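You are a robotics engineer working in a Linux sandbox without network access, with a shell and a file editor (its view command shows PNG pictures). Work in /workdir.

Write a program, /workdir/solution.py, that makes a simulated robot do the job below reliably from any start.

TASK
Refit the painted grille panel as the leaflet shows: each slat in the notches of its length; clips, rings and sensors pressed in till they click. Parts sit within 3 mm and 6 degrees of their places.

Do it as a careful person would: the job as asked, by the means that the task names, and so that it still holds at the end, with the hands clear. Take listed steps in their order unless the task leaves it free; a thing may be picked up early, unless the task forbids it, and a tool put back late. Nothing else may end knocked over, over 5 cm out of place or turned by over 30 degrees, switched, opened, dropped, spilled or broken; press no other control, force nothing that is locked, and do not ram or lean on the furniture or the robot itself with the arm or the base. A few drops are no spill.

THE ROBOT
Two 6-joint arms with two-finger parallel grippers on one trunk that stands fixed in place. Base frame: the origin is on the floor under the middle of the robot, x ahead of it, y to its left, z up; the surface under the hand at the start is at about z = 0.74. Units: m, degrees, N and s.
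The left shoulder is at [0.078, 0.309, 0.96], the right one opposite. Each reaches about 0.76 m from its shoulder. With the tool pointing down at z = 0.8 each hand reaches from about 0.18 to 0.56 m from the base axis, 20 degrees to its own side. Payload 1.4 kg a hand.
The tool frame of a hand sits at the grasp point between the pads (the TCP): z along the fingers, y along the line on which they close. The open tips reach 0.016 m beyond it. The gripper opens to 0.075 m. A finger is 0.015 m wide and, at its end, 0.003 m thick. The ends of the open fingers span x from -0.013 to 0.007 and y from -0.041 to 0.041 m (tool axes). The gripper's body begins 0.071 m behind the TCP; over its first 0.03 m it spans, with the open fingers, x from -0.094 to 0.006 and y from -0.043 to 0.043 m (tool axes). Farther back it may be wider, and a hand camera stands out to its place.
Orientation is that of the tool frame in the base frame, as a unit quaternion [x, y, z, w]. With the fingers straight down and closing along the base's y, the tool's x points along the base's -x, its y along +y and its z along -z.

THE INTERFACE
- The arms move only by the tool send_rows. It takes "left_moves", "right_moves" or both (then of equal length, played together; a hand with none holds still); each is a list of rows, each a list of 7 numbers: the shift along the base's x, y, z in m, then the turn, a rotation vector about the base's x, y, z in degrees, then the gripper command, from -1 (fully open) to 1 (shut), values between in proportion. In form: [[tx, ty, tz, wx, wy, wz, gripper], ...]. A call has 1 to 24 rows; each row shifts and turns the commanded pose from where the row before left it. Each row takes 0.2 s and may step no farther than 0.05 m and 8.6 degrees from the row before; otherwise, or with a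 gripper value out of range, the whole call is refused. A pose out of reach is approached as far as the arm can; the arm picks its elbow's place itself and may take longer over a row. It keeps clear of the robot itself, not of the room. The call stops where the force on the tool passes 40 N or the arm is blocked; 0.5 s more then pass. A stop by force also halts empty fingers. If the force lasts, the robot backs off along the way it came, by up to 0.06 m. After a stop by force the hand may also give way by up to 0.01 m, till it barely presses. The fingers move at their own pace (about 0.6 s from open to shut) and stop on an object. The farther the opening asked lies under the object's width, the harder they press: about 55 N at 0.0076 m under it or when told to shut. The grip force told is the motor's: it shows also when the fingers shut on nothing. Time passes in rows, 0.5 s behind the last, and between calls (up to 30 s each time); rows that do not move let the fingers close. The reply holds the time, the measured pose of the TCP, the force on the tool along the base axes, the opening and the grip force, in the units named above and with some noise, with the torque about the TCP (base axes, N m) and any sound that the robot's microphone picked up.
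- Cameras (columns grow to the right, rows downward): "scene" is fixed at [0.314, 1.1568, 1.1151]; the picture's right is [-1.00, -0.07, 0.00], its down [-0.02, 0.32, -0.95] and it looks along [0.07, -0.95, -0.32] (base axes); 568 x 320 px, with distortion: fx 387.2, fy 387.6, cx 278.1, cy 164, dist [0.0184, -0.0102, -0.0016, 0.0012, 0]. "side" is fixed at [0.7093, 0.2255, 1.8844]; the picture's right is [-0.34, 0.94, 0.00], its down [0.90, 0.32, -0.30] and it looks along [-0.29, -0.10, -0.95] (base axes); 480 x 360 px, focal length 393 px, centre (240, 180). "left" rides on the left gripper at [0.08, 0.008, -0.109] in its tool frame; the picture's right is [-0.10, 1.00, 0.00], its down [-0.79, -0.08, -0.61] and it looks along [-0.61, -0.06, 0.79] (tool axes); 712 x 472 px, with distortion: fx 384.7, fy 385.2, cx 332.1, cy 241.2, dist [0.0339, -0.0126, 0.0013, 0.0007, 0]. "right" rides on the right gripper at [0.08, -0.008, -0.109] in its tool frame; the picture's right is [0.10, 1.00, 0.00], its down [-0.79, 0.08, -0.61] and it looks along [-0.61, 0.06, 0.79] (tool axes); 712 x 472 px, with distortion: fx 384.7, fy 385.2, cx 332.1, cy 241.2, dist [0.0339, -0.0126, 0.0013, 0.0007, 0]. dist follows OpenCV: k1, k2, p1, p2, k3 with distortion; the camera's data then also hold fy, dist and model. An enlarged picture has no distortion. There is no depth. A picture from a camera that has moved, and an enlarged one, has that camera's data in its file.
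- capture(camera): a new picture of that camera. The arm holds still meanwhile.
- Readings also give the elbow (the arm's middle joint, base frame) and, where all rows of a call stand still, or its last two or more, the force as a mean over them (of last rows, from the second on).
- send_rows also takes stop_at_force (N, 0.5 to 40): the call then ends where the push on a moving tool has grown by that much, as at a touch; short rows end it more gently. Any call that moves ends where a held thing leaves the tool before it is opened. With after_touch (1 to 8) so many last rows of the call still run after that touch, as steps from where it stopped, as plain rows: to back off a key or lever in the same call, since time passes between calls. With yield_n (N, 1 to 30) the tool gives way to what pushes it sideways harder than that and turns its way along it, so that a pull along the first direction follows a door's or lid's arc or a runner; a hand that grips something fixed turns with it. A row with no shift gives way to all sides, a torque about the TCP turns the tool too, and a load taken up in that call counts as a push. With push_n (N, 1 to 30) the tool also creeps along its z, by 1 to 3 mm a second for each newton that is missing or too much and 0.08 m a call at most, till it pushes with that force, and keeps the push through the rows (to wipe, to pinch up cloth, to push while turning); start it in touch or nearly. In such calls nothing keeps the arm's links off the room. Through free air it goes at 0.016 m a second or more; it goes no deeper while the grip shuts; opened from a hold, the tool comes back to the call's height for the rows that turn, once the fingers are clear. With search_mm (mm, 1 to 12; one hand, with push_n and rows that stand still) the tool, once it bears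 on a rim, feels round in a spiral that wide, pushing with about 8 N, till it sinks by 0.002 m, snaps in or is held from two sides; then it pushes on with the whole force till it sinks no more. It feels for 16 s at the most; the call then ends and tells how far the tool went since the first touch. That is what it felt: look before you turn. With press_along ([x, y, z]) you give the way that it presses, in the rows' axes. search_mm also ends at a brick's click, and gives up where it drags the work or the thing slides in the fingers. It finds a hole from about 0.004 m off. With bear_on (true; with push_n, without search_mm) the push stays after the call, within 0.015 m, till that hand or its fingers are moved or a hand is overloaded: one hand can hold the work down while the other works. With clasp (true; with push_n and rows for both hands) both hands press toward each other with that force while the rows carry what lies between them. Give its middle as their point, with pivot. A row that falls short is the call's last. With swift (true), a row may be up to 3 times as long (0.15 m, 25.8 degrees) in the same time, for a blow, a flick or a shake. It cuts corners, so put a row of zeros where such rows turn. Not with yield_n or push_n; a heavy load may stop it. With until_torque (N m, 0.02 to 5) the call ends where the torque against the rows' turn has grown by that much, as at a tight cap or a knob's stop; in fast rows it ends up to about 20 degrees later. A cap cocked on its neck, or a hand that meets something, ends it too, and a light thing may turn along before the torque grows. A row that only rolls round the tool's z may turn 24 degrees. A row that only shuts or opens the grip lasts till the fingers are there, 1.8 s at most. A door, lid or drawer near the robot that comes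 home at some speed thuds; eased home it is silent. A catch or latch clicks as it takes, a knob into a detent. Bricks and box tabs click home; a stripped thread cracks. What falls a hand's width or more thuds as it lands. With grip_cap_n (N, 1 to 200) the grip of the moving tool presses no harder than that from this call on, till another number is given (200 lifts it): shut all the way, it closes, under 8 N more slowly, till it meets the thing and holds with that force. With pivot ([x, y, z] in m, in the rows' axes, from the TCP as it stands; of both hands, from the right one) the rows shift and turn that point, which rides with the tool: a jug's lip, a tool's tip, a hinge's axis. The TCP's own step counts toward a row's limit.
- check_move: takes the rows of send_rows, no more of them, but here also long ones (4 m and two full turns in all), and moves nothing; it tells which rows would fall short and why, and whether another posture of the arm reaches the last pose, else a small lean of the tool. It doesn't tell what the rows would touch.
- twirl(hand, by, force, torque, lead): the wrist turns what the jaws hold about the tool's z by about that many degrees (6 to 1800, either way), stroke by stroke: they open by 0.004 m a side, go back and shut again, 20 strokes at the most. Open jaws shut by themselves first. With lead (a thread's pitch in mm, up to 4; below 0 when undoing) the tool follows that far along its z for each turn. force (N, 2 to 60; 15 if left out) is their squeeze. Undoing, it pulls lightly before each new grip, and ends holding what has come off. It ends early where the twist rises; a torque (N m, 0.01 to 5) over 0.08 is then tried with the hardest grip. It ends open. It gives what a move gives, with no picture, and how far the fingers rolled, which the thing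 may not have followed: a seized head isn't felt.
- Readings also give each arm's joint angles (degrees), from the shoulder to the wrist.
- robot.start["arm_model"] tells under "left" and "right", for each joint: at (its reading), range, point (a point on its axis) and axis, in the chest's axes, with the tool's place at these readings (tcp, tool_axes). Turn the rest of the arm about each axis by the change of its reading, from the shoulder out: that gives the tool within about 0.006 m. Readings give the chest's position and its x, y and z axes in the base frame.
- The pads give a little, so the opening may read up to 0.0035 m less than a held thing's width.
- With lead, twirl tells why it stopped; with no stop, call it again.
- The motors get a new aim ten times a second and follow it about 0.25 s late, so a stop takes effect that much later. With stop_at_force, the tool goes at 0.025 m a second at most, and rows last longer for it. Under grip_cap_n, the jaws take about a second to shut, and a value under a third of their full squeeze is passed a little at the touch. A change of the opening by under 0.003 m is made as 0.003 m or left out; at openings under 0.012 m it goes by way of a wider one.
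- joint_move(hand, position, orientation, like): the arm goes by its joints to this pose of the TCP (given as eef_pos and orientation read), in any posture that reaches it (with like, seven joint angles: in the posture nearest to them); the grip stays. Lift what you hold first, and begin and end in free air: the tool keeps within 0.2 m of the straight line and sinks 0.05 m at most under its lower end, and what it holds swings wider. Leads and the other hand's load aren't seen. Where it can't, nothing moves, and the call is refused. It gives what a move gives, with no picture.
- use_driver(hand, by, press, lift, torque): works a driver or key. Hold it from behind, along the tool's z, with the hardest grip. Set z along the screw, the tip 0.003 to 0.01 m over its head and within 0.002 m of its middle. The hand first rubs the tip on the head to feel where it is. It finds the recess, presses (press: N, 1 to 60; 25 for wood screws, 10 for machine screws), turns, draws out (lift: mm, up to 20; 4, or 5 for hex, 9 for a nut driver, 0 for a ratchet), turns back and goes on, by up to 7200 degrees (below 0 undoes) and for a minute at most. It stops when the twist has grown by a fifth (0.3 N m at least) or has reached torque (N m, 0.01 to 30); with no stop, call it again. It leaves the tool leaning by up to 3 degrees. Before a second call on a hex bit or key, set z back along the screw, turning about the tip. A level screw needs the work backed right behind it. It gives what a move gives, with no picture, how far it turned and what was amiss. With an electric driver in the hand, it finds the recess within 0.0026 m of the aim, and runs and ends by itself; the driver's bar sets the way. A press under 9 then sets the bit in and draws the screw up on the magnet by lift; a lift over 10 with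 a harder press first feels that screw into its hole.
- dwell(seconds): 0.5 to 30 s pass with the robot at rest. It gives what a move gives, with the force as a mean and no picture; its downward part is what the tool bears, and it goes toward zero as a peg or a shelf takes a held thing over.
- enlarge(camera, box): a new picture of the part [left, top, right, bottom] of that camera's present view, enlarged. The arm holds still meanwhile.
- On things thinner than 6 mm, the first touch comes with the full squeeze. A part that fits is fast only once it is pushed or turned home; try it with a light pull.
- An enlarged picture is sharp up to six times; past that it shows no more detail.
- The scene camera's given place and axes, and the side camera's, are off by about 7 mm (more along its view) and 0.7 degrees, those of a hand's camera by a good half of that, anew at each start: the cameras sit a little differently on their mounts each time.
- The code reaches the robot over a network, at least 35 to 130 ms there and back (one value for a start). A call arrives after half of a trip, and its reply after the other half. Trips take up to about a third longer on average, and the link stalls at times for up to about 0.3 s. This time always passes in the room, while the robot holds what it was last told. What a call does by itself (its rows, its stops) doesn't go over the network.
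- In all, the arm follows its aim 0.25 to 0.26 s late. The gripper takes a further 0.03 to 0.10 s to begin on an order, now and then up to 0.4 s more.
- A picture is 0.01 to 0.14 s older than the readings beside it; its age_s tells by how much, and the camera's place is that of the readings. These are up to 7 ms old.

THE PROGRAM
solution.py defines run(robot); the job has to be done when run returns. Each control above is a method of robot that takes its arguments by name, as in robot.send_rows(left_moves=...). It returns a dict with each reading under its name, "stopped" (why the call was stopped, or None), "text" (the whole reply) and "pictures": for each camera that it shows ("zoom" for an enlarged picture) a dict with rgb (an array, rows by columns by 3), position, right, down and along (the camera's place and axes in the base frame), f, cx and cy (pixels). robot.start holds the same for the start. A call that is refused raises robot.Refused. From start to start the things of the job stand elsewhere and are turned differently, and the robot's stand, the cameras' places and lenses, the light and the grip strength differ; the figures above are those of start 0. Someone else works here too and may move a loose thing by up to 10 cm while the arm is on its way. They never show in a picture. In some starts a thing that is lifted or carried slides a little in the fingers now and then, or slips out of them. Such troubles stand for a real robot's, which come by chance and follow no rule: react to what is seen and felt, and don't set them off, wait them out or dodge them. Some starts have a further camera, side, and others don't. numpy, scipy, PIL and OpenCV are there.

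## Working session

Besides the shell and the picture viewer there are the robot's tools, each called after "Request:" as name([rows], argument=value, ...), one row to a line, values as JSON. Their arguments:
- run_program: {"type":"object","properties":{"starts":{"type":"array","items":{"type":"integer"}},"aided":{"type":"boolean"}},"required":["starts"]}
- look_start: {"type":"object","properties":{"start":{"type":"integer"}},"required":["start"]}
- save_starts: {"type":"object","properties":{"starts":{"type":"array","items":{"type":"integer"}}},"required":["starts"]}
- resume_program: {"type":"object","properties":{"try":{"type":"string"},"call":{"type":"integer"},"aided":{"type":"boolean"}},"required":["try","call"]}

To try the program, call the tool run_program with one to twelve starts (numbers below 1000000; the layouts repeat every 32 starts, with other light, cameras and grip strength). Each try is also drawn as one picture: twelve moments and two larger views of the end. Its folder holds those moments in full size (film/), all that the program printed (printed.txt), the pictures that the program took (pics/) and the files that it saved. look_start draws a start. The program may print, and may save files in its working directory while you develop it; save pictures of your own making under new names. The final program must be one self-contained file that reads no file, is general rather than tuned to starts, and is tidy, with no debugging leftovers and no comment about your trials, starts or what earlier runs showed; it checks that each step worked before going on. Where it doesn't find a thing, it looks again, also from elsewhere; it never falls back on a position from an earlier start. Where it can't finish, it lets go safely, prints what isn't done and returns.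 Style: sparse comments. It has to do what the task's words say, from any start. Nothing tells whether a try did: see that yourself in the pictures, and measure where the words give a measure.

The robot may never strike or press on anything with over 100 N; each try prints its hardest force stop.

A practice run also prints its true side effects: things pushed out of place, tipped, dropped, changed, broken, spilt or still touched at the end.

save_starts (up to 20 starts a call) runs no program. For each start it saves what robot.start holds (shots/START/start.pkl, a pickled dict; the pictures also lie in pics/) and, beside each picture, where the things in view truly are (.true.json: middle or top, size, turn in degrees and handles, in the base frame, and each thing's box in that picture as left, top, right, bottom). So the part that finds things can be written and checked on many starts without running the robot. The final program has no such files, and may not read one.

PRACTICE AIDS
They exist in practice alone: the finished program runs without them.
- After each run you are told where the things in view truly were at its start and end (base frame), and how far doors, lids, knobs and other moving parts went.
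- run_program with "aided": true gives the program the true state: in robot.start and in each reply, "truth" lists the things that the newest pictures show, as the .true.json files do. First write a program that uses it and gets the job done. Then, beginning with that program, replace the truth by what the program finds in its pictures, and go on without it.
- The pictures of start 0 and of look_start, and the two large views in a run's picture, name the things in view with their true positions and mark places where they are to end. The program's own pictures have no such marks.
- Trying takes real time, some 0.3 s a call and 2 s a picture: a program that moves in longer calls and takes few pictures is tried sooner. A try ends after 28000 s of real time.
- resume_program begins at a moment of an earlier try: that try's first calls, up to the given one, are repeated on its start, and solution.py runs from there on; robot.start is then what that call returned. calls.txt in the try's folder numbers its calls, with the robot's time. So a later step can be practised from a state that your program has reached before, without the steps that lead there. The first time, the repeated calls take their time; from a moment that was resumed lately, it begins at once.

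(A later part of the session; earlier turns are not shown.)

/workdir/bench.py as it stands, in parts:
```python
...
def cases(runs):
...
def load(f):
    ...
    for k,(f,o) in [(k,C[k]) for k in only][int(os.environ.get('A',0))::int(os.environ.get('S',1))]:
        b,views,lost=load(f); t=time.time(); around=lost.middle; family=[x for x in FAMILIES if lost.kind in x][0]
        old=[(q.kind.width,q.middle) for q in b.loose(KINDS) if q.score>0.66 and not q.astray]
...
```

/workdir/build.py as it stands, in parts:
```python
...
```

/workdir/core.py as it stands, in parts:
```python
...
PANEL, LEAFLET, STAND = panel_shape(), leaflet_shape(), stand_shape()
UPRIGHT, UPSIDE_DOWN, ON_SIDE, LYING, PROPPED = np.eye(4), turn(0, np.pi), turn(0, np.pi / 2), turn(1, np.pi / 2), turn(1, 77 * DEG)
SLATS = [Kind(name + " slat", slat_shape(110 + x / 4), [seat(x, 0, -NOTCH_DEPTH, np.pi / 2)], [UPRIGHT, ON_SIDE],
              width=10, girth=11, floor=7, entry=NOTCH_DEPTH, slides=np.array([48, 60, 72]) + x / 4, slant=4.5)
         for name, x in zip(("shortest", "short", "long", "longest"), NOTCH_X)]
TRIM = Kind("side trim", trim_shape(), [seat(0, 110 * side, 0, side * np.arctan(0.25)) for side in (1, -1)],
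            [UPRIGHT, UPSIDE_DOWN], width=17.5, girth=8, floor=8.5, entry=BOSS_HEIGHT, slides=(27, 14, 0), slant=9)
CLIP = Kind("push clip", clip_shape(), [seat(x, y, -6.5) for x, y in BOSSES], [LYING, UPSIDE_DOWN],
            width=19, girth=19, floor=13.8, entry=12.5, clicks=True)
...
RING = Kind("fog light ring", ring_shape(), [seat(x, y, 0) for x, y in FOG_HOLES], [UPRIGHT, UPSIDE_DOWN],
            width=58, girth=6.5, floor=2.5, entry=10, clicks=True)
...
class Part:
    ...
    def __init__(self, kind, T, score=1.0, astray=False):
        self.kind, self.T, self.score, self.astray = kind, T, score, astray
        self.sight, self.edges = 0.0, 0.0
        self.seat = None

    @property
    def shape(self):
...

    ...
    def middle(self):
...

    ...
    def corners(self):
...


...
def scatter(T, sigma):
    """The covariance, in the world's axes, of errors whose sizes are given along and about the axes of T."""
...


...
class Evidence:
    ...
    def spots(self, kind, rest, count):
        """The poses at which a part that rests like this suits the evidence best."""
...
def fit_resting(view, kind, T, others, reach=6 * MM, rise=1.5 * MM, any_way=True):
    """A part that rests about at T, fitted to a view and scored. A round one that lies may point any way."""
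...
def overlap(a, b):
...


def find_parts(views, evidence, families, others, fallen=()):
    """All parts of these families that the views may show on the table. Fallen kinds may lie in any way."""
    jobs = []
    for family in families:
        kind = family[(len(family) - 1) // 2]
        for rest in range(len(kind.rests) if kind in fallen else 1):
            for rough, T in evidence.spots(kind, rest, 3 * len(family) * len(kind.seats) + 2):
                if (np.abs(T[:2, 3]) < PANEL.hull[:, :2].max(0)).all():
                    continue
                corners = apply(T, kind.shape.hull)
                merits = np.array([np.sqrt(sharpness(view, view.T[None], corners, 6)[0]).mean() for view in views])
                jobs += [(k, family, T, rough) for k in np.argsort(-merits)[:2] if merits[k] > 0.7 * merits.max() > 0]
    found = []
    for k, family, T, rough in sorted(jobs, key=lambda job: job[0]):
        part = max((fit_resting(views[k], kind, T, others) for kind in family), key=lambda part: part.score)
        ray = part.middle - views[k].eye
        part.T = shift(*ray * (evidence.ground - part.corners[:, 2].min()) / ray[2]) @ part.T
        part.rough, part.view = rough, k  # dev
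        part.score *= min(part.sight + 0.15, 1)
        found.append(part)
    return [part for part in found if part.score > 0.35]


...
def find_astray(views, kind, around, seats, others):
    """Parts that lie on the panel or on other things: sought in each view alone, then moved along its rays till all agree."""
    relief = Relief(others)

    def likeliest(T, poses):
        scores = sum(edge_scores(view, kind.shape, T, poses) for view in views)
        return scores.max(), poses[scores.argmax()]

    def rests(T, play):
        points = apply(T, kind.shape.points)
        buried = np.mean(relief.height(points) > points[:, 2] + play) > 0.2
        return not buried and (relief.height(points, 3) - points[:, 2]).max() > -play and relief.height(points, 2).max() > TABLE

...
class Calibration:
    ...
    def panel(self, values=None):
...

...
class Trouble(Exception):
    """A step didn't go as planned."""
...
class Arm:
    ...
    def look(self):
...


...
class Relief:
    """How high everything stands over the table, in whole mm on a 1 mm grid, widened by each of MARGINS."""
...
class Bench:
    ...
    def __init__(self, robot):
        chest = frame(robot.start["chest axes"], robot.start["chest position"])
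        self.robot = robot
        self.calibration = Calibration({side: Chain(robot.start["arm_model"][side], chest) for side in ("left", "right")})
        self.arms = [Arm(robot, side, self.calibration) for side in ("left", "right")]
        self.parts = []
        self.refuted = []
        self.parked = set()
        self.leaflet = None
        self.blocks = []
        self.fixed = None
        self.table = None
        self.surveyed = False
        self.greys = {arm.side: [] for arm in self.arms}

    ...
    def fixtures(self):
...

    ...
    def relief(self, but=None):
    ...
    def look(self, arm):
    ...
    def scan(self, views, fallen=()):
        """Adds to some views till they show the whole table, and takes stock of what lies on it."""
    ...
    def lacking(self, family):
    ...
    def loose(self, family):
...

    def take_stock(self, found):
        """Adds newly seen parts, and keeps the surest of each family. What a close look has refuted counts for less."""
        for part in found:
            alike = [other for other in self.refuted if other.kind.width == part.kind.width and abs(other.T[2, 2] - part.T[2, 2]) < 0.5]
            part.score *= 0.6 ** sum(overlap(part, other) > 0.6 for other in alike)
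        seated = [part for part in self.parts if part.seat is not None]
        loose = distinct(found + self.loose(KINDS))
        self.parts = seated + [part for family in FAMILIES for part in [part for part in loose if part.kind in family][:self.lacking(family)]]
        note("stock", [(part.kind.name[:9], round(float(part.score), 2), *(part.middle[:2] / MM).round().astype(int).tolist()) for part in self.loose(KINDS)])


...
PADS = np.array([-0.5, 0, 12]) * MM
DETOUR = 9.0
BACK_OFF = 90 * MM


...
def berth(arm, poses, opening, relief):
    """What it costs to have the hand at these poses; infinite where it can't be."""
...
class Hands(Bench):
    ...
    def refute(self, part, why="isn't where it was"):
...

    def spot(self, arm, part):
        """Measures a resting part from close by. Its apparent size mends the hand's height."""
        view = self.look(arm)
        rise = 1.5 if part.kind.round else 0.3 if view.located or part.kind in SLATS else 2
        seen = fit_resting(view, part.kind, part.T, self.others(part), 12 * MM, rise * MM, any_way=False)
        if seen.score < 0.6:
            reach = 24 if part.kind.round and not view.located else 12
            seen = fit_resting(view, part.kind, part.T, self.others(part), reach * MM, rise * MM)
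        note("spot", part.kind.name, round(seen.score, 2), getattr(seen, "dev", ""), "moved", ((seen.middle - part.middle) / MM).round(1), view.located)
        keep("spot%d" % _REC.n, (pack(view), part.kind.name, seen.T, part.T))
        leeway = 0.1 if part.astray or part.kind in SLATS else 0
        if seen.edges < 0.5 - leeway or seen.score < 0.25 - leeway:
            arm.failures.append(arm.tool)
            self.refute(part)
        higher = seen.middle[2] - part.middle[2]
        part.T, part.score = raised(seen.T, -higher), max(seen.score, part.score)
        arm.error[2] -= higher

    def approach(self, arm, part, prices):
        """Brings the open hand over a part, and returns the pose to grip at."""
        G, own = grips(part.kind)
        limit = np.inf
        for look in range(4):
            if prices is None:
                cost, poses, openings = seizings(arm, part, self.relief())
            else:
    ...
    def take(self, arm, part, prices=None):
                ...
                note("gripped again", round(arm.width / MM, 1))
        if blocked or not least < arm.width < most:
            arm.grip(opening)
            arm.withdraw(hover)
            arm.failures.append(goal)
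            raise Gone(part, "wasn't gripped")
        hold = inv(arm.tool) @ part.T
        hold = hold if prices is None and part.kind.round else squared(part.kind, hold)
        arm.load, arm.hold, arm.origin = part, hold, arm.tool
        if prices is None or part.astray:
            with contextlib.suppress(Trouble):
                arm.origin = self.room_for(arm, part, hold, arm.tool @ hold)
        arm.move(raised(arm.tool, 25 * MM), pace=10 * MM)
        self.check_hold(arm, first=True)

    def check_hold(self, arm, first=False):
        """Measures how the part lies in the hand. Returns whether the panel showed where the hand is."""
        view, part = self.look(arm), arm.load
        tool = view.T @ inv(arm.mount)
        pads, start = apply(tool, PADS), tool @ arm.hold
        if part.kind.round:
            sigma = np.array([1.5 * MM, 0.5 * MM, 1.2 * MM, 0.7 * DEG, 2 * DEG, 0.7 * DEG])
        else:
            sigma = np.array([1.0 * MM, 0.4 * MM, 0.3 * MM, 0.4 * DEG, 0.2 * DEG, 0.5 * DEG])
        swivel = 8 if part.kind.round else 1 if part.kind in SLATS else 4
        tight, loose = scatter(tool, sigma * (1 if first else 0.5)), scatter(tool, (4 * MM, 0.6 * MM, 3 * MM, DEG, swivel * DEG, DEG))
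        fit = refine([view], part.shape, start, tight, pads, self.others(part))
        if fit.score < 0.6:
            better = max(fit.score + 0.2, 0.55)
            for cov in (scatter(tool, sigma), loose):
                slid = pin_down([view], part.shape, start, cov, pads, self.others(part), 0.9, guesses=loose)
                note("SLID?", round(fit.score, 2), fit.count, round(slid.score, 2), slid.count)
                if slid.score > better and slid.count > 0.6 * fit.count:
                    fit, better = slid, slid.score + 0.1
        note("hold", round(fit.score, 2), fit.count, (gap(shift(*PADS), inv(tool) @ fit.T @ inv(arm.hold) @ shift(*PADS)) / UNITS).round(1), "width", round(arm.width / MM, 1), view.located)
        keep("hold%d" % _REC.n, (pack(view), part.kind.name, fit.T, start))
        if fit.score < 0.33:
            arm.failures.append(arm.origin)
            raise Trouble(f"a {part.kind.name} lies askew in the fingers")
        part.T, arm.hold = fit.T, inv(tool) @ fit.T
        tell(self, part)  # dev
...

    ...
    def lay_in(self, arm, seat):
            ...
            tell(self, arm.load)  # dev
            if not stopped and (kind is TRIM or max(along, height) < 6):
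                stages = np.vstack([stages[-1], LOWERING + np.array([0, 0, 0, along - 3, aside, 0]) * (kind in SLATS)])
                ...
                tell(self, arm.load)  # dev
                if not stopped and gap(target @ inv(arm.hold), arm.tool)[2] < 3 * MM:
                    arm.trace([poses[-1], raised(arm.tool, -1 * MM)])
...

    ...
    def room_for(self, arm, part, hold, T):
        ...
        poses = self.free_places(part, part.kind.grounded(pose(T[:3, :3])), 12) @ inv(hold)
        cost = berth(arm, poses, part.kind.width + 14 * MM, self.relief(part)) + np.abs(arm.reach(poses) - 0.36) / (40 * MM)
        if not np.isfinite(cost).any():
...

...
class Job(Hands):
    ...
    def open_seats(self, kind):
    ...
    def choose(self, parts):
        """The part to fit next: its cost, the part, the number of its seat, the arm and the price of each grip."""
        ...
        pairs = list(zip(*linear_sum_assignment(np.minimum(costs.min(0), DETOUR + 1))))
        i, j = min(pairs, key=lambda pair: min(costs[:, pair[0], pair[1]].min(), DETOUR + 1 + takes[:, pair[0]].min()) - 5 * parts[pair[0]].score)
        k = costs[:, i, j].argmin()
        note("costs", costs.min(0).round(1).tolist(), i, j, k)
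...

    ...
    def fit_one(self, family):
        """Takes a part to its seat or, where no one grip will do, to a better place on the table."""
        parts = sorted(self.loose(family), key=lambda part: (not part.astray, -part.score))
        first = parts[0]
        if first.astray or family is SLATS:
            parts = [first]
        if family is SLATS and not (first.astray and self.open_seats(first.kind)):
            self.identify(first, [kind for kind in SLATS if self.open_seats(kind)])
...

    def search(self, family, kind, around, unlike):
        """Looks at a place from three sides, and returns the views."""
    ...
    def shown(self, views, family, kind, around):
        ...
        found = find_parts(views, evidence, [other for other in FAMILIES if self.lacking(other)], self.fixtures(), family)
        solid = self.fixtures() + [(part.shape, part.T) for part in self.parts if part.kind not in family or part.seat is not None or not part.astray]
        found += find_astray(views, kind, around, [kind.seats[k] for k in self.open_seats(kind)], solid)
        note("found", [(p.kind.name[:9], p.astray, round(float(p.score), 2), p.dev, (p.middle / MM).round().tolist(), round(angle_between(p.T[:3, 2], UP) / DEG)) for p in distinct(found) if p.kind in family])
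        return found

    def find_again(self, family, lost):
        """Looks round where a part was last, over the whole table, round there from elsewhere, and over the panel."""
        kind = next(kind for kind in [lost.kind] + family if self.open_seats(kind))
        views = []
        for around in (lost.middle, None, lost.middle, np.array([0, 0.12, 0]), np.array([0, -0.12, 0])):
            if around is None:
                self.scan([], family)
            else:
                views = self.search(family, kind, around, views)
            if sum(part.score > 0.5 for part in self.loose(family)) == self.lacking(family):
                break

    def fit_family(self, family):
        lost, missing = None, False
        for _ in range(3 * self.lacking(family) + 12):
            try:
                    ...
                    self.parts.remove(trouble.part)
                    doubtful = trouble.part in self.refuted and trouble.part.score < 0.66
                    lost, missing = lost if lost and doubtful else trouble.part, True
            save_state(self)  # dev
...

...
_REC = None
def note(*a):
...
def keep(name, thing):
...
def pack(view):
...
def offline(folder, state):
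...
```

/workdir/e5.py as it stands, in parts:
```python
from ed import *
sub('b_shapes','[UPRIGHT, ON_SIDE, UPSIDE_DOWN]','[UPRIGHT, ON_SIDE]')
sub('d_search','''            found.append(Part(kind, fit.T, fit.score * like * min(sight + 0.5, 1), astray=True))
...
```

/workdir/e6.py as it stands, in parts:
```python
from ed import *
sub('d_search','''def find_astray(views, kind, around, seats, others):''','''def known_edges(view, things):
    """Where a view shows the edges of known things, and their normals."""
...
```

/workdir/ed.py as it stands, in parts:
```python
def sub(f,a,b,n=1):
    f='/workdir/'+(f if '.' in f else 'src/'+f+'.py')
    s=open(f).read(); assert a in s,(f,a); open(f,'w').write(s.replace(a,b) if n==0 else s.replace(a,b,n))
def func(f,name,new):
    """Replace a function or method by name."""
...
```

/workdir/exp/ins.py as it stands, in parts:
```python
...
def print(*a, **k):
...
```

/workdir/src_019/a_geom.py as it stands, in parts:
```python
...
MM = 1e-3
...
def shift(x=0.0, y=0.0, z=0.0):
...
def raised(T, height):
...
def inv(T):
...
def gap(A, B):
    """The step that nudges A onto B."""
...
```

```bash
cd /workdir && cat > tmp/e20.py <<'E'
import sys; sys.path.insert(0,'/workdir')
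from ed import *
# A: which way up
sub('d_search','''        ray = part.middle - views[k].eye
        part.T = shift(*ray * (evidence.ground - part.corners[:, 2].min()) / ray[2]) @ part.T
        part.rough, part.view = rough, k  # dev
        part.score *= min(part.sight + 0.15, 1)
''','''        ray, sunk = part.middle - views[k].eye, evidence.ground - part.corners[:, 2].min()
        part.T = shift(*ray * sunk / ray[2]) @ part.T
        part.score *= min(part.sight + 0.15, 1) / (1 + (part.kind in fallen) * (sunk / (10 * MM)) ** 2)
''')
sub('d_search','for rough, T in evidence.spots(kind, rest, 3','for _, T in evidence.spots(kind, rest, 3')
sub('d_search','jobs += [(k, family, T, rough) for','jobs += [(k, family, T) for')
sub('d_search','for k, family, T, rough in sorted','for k, family, T in sorted')
func('i_hands','spot','''
    def spot(self, arm, part):
        """Measures a resting part from close by. Its apparent size mends the hand's height, and tells which way up a flat one lies."""
        view, kind, others = self.look(arm), part.kind, self.others(part)
        rise = (1.5 if kind.round else 0.3 if view.located or kind in SLATS or part.T[2, 2] < 0 else 2) * MM
        seen = fit_resting(view, kind, part.T, others, 12 * MM, rise, any_way=False)
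        if seen.score < 0.6:
            seen = fit_resting(view, kind, part.T, others, (24 if kind.round and not view.located else 12) * MM, rise)
        note("spot", kind.name, round(seen.score, 2), getattr(seen, "dev", ""), "moved", ((seen.middle - part.middle) / MM).round(1), view.located)
        keep("spot%d" % _REC.n, (pack(view), kind.name, seen.T, part.T))
        if kind in (TRIM, RING) and self.fallen and not part.astray:
            over = part.T @ shift(*kind.shape.middle) @ UPSIDE_DOWN @ shift(*-kind.shape.middle)
            other = fit_resting(view, kind, over, others, 12 * MM, (0.3 if over[2, 2] < 0 else 2) * MM)
            note("  other way up", round(other.score, 2))
            if other.score > max(seen.score + 0.15, 0.6):
                part.T = raised(other.T, part.middle[2] - other.middle[2])
                raise Trouble(f"a {kind.name} lies the other way up")
        leeway = 0.15 if part.score > 0.55 and self.refutations(part) else 0.1 if part.astray or kind in SLATS else 0
        if seen.edges < 0.5 - leeway or seen.score < 0.25 - leeway:
            arm.failures.append(arm.tool)
            self.refute(part)
        higher = seen.middle[2] - part.middle[2]
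        part.T, part.score = raised(seen.T, -higher), max(seen.score, part.score)
        arm.error[2] -= higher
''')
# C: refutations
sub('g_bench','''        for part in found:
            alike = [other for other in self.refuted if other.kind.width == part.kind.width and abs(other.T[2, 2] - part.T[2, 2]) < 0.5]
            part.score *= 0.6 ** sum(overlap(part, other) > 0.6 for other in alike)
''','''        for part in found:
            part.score *= (0.85 if part.score > 0.7 else 0.6) ** self.refutations(part)
''')
sub('g_bench','''    def take_stock(self, found):''','''    def refutations(self, part):
        alike = [other for other in self.refuted if other.kind.width == part.kind.width and abs(other.T[2, 2] - part.T[2, 2]) < 0.5]
        return sum(overlap(part, other) > 0.6 for other in alike)

    def take_stock(self, found):''')
# D
sub('d_search','''    relief = Relief(others)

    def likeliest''','''    relief = Relief([(shape, T) for shape, T in others if shape not in (STAND, LEAFLET)])

    def likeliest''')
# E
sub('i_hands','cost = berth(arm, poses, part.kind.width + 14 * MM, self.relief(part))','cost = berth(arm, raised(poses, 3 * MM), part.kind.width + 14 * MM, self.relief(part))')
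# G
sub('i_hands','''            for cov in (scatter(tool, sigma), loose):''','''            for cov, least in ((scatter(tool, sigma), 0), (loose, 45 * (part.kind in SLATS))):''')
sub('i_hands','slid.count > 0.6 * fit.count:','slid.count > max(0.6 * fit.count, least):')
sub('i_hands','(kind is TRIM or max(along, height) < 6):','(kind is TRIM or max(abs(along), height) < 5.6):')
sub('i_hands','''                if not stopped and gap(target @ inv(arm.hold), arm.tool)[2] < 3 * MM:''','''                if not stopped and gap(target @ inv(arm.hold), arm.tool)[2] < 3 * MM and abs((inv(target) @ part.T)[0, 3]) < 7 * MM:''')
# B
sub('j_job','''        i, j = min(pairs, key=lambda pair: min(costs[:, pair[0], pair[1]].min(), DETOUR + 1 + takes[:, pair[0]].min()) - 5 * parts[pair[0]].score)
''','''        scores = np.array([part.score for part in parts])
        effort = np.minimum(costs.min(0), DETOUR + 1 + takes.min((0, 2))[:, None]) - 5 * scores[:, None]
        i, j = min(pairs, key=lambda pair: (scores[pair[0]] < SURE, effort[pair]))
''')
sub('j_job','''        parts = sorted(self.loose(family), key=lambda part: (not part.astray, -part.score))
        first = parts[0]
        if first.astray or family is SLATS:
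            parts = [first]
''','''        parts = sorted(self.loose(family), key=lambda part: -part.score - 0.4 * part.astray)
        first = parts[0]
        parts = [first] if first.astray or family is SLATS or first.score < SURE else [part for part in parts if not part.astray]
''')
sub('j_job','''        solid = self.fixtures() + [(part.shape, part.T) for part in self.parts if part.kind not in family or part.seat is not None or not part.astray]
        found += find_astray(views, kind, around, [kind.seats[k] for k in self.open_seats(kind)], solid)
''','''        if self.fallen:
            solid = self.fixtures() + [(part.shape, part.T) for part in self.parts if part.kind not in family or part.seat is not None or not part.astray]
            found += find_astray(views, kind, around, [kind.seats[k] for k in self.open_seats(kind)], solid)
''')
func('j_job','find_again','''
    def find_again(self, family, lost):
        """Looks round where a part was last, over the whole table, round there from elsewhere, and over the panel."""
        kind = next(kind for kind in [lost.kind] + family if self.open_seats(kind))
        views = []
        for around in [lost.middle, None, lost.middle] + self.fallen * [np.array([0, 0.12, 0]), np.array([0, -0.12, 0])]:
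            if around is None:
                self.scan([], family)
            else:
                views = self.search(family, kind, around, views)
            if sum(part.score > 0.5 for part in self.loose(family)) == self.lacking(family):
                break
''')
sub('j_job','''        lost, missing = None, False
''','''        lost, missing, self.fallen = None, False, False
''')
sub('j_job','''                    doubtful = trouble.part in self.refuted and trouble.part.score < 0.66
''','''                    self.fallen |= trouble.part.lifted
                    doubtful = trouble.part in self.refuted and trouble.part.score < SURE
''')
sub('i_hands','''        arm.load, arm.hold, arm.origin = part, hold, arm.tool
''','''        arm.load, arm.hold, arm.origin, part.lifted = part, hold, arm.tool, True
''')
sub('b_shapes','''        self.seat = None
''','''        self.seat, self.lifted = None, False
''')
sub('g_bench','''        self.surveyed = False
''','''        self.surveyed = self.fallen = False
''')
sub('h_grasp','DETOUR = 9.0\n','DETOUR = 9.0\nSURE = 0.66\n')
E
python3 tmp/e20.py && grep -n "def raised" -A4 src/a_geom.py; sed -i 's/b,views,lost=load(f); t=time.time()/b,views,lost=load(f); b.fallen=True; t=time.time()/' bench.py; python3 build.py; python3 -c "
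import pickle; print(len(pickle.load(open('tmp/cases.pkl','rb'))))"; ls runs | tail -40 | tr '\n' ' '; df -h /workdir | tail -1
```

```text
54:def raised(T, height):
55-    return shift(0, 0, height) @ T
56-
57-
58-def frame(axes, origin):
55
012_start0 012_start1 013_start0 013_start1 013_start2 013_start3 014_start0 014_start1 014_start3206 014_start3207 014_start3208 014_start3209 014_start4 014_start5 015_start10 015_start11 015_start12 015_start34 015_start35 015_start39 016_start3207 017_start3207 018_start13 018_start14 018_start15 018_start42 018_start44 018_start71 019_start100 019_start101 019_start102 019_start103 019_start104 019_start105 019_start106 019_start107 019_start96 019_start97 019_start98 019_start99 /dev/vda        252G   13G   70G  15% /
```

```bash
cd /workdir && python3 build.py exp/job.py && cp -r src src_020 && python3 - <<'E'
from bench import *
b=offline('runs/019_start102',max(int(re.findall(r'\d+',f)[-1]) for f in glob.glob('runs/019_start102/state*.pkl') if int(re.findall(r'\d+',f)[-1])<330))
print([(p.kind.name,round(p.score,2),p.seat) for p in b.parts])
ps=sorted(b.loose([CLIP]),key=lambda p:-p.score)
if ps: print(b.choose(ps)[:3])
E
```

```text
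[('longest slat', 0.82, 0), ('short slat', 0.79, 0), ('shortest slat', np.float64(0.69), 0), ('long slat', 0.7, 0), ('side trim', 0.89, 0), ('side trim', 0.86, 1), ('push clip', 0.89, 3), ('push clip', 0.9, 2), ('push clip', 0.89, None), ('fog light', 0.81, None), ('fog light ring', 0.69, None), ('fog light ring', 0.65, None), ('parking sensor', 0.86, None), ('parking sensor', 0.85, None)]
(np.float64(inf), <core.Part object at 0x7fd326c43650>, 0)
```

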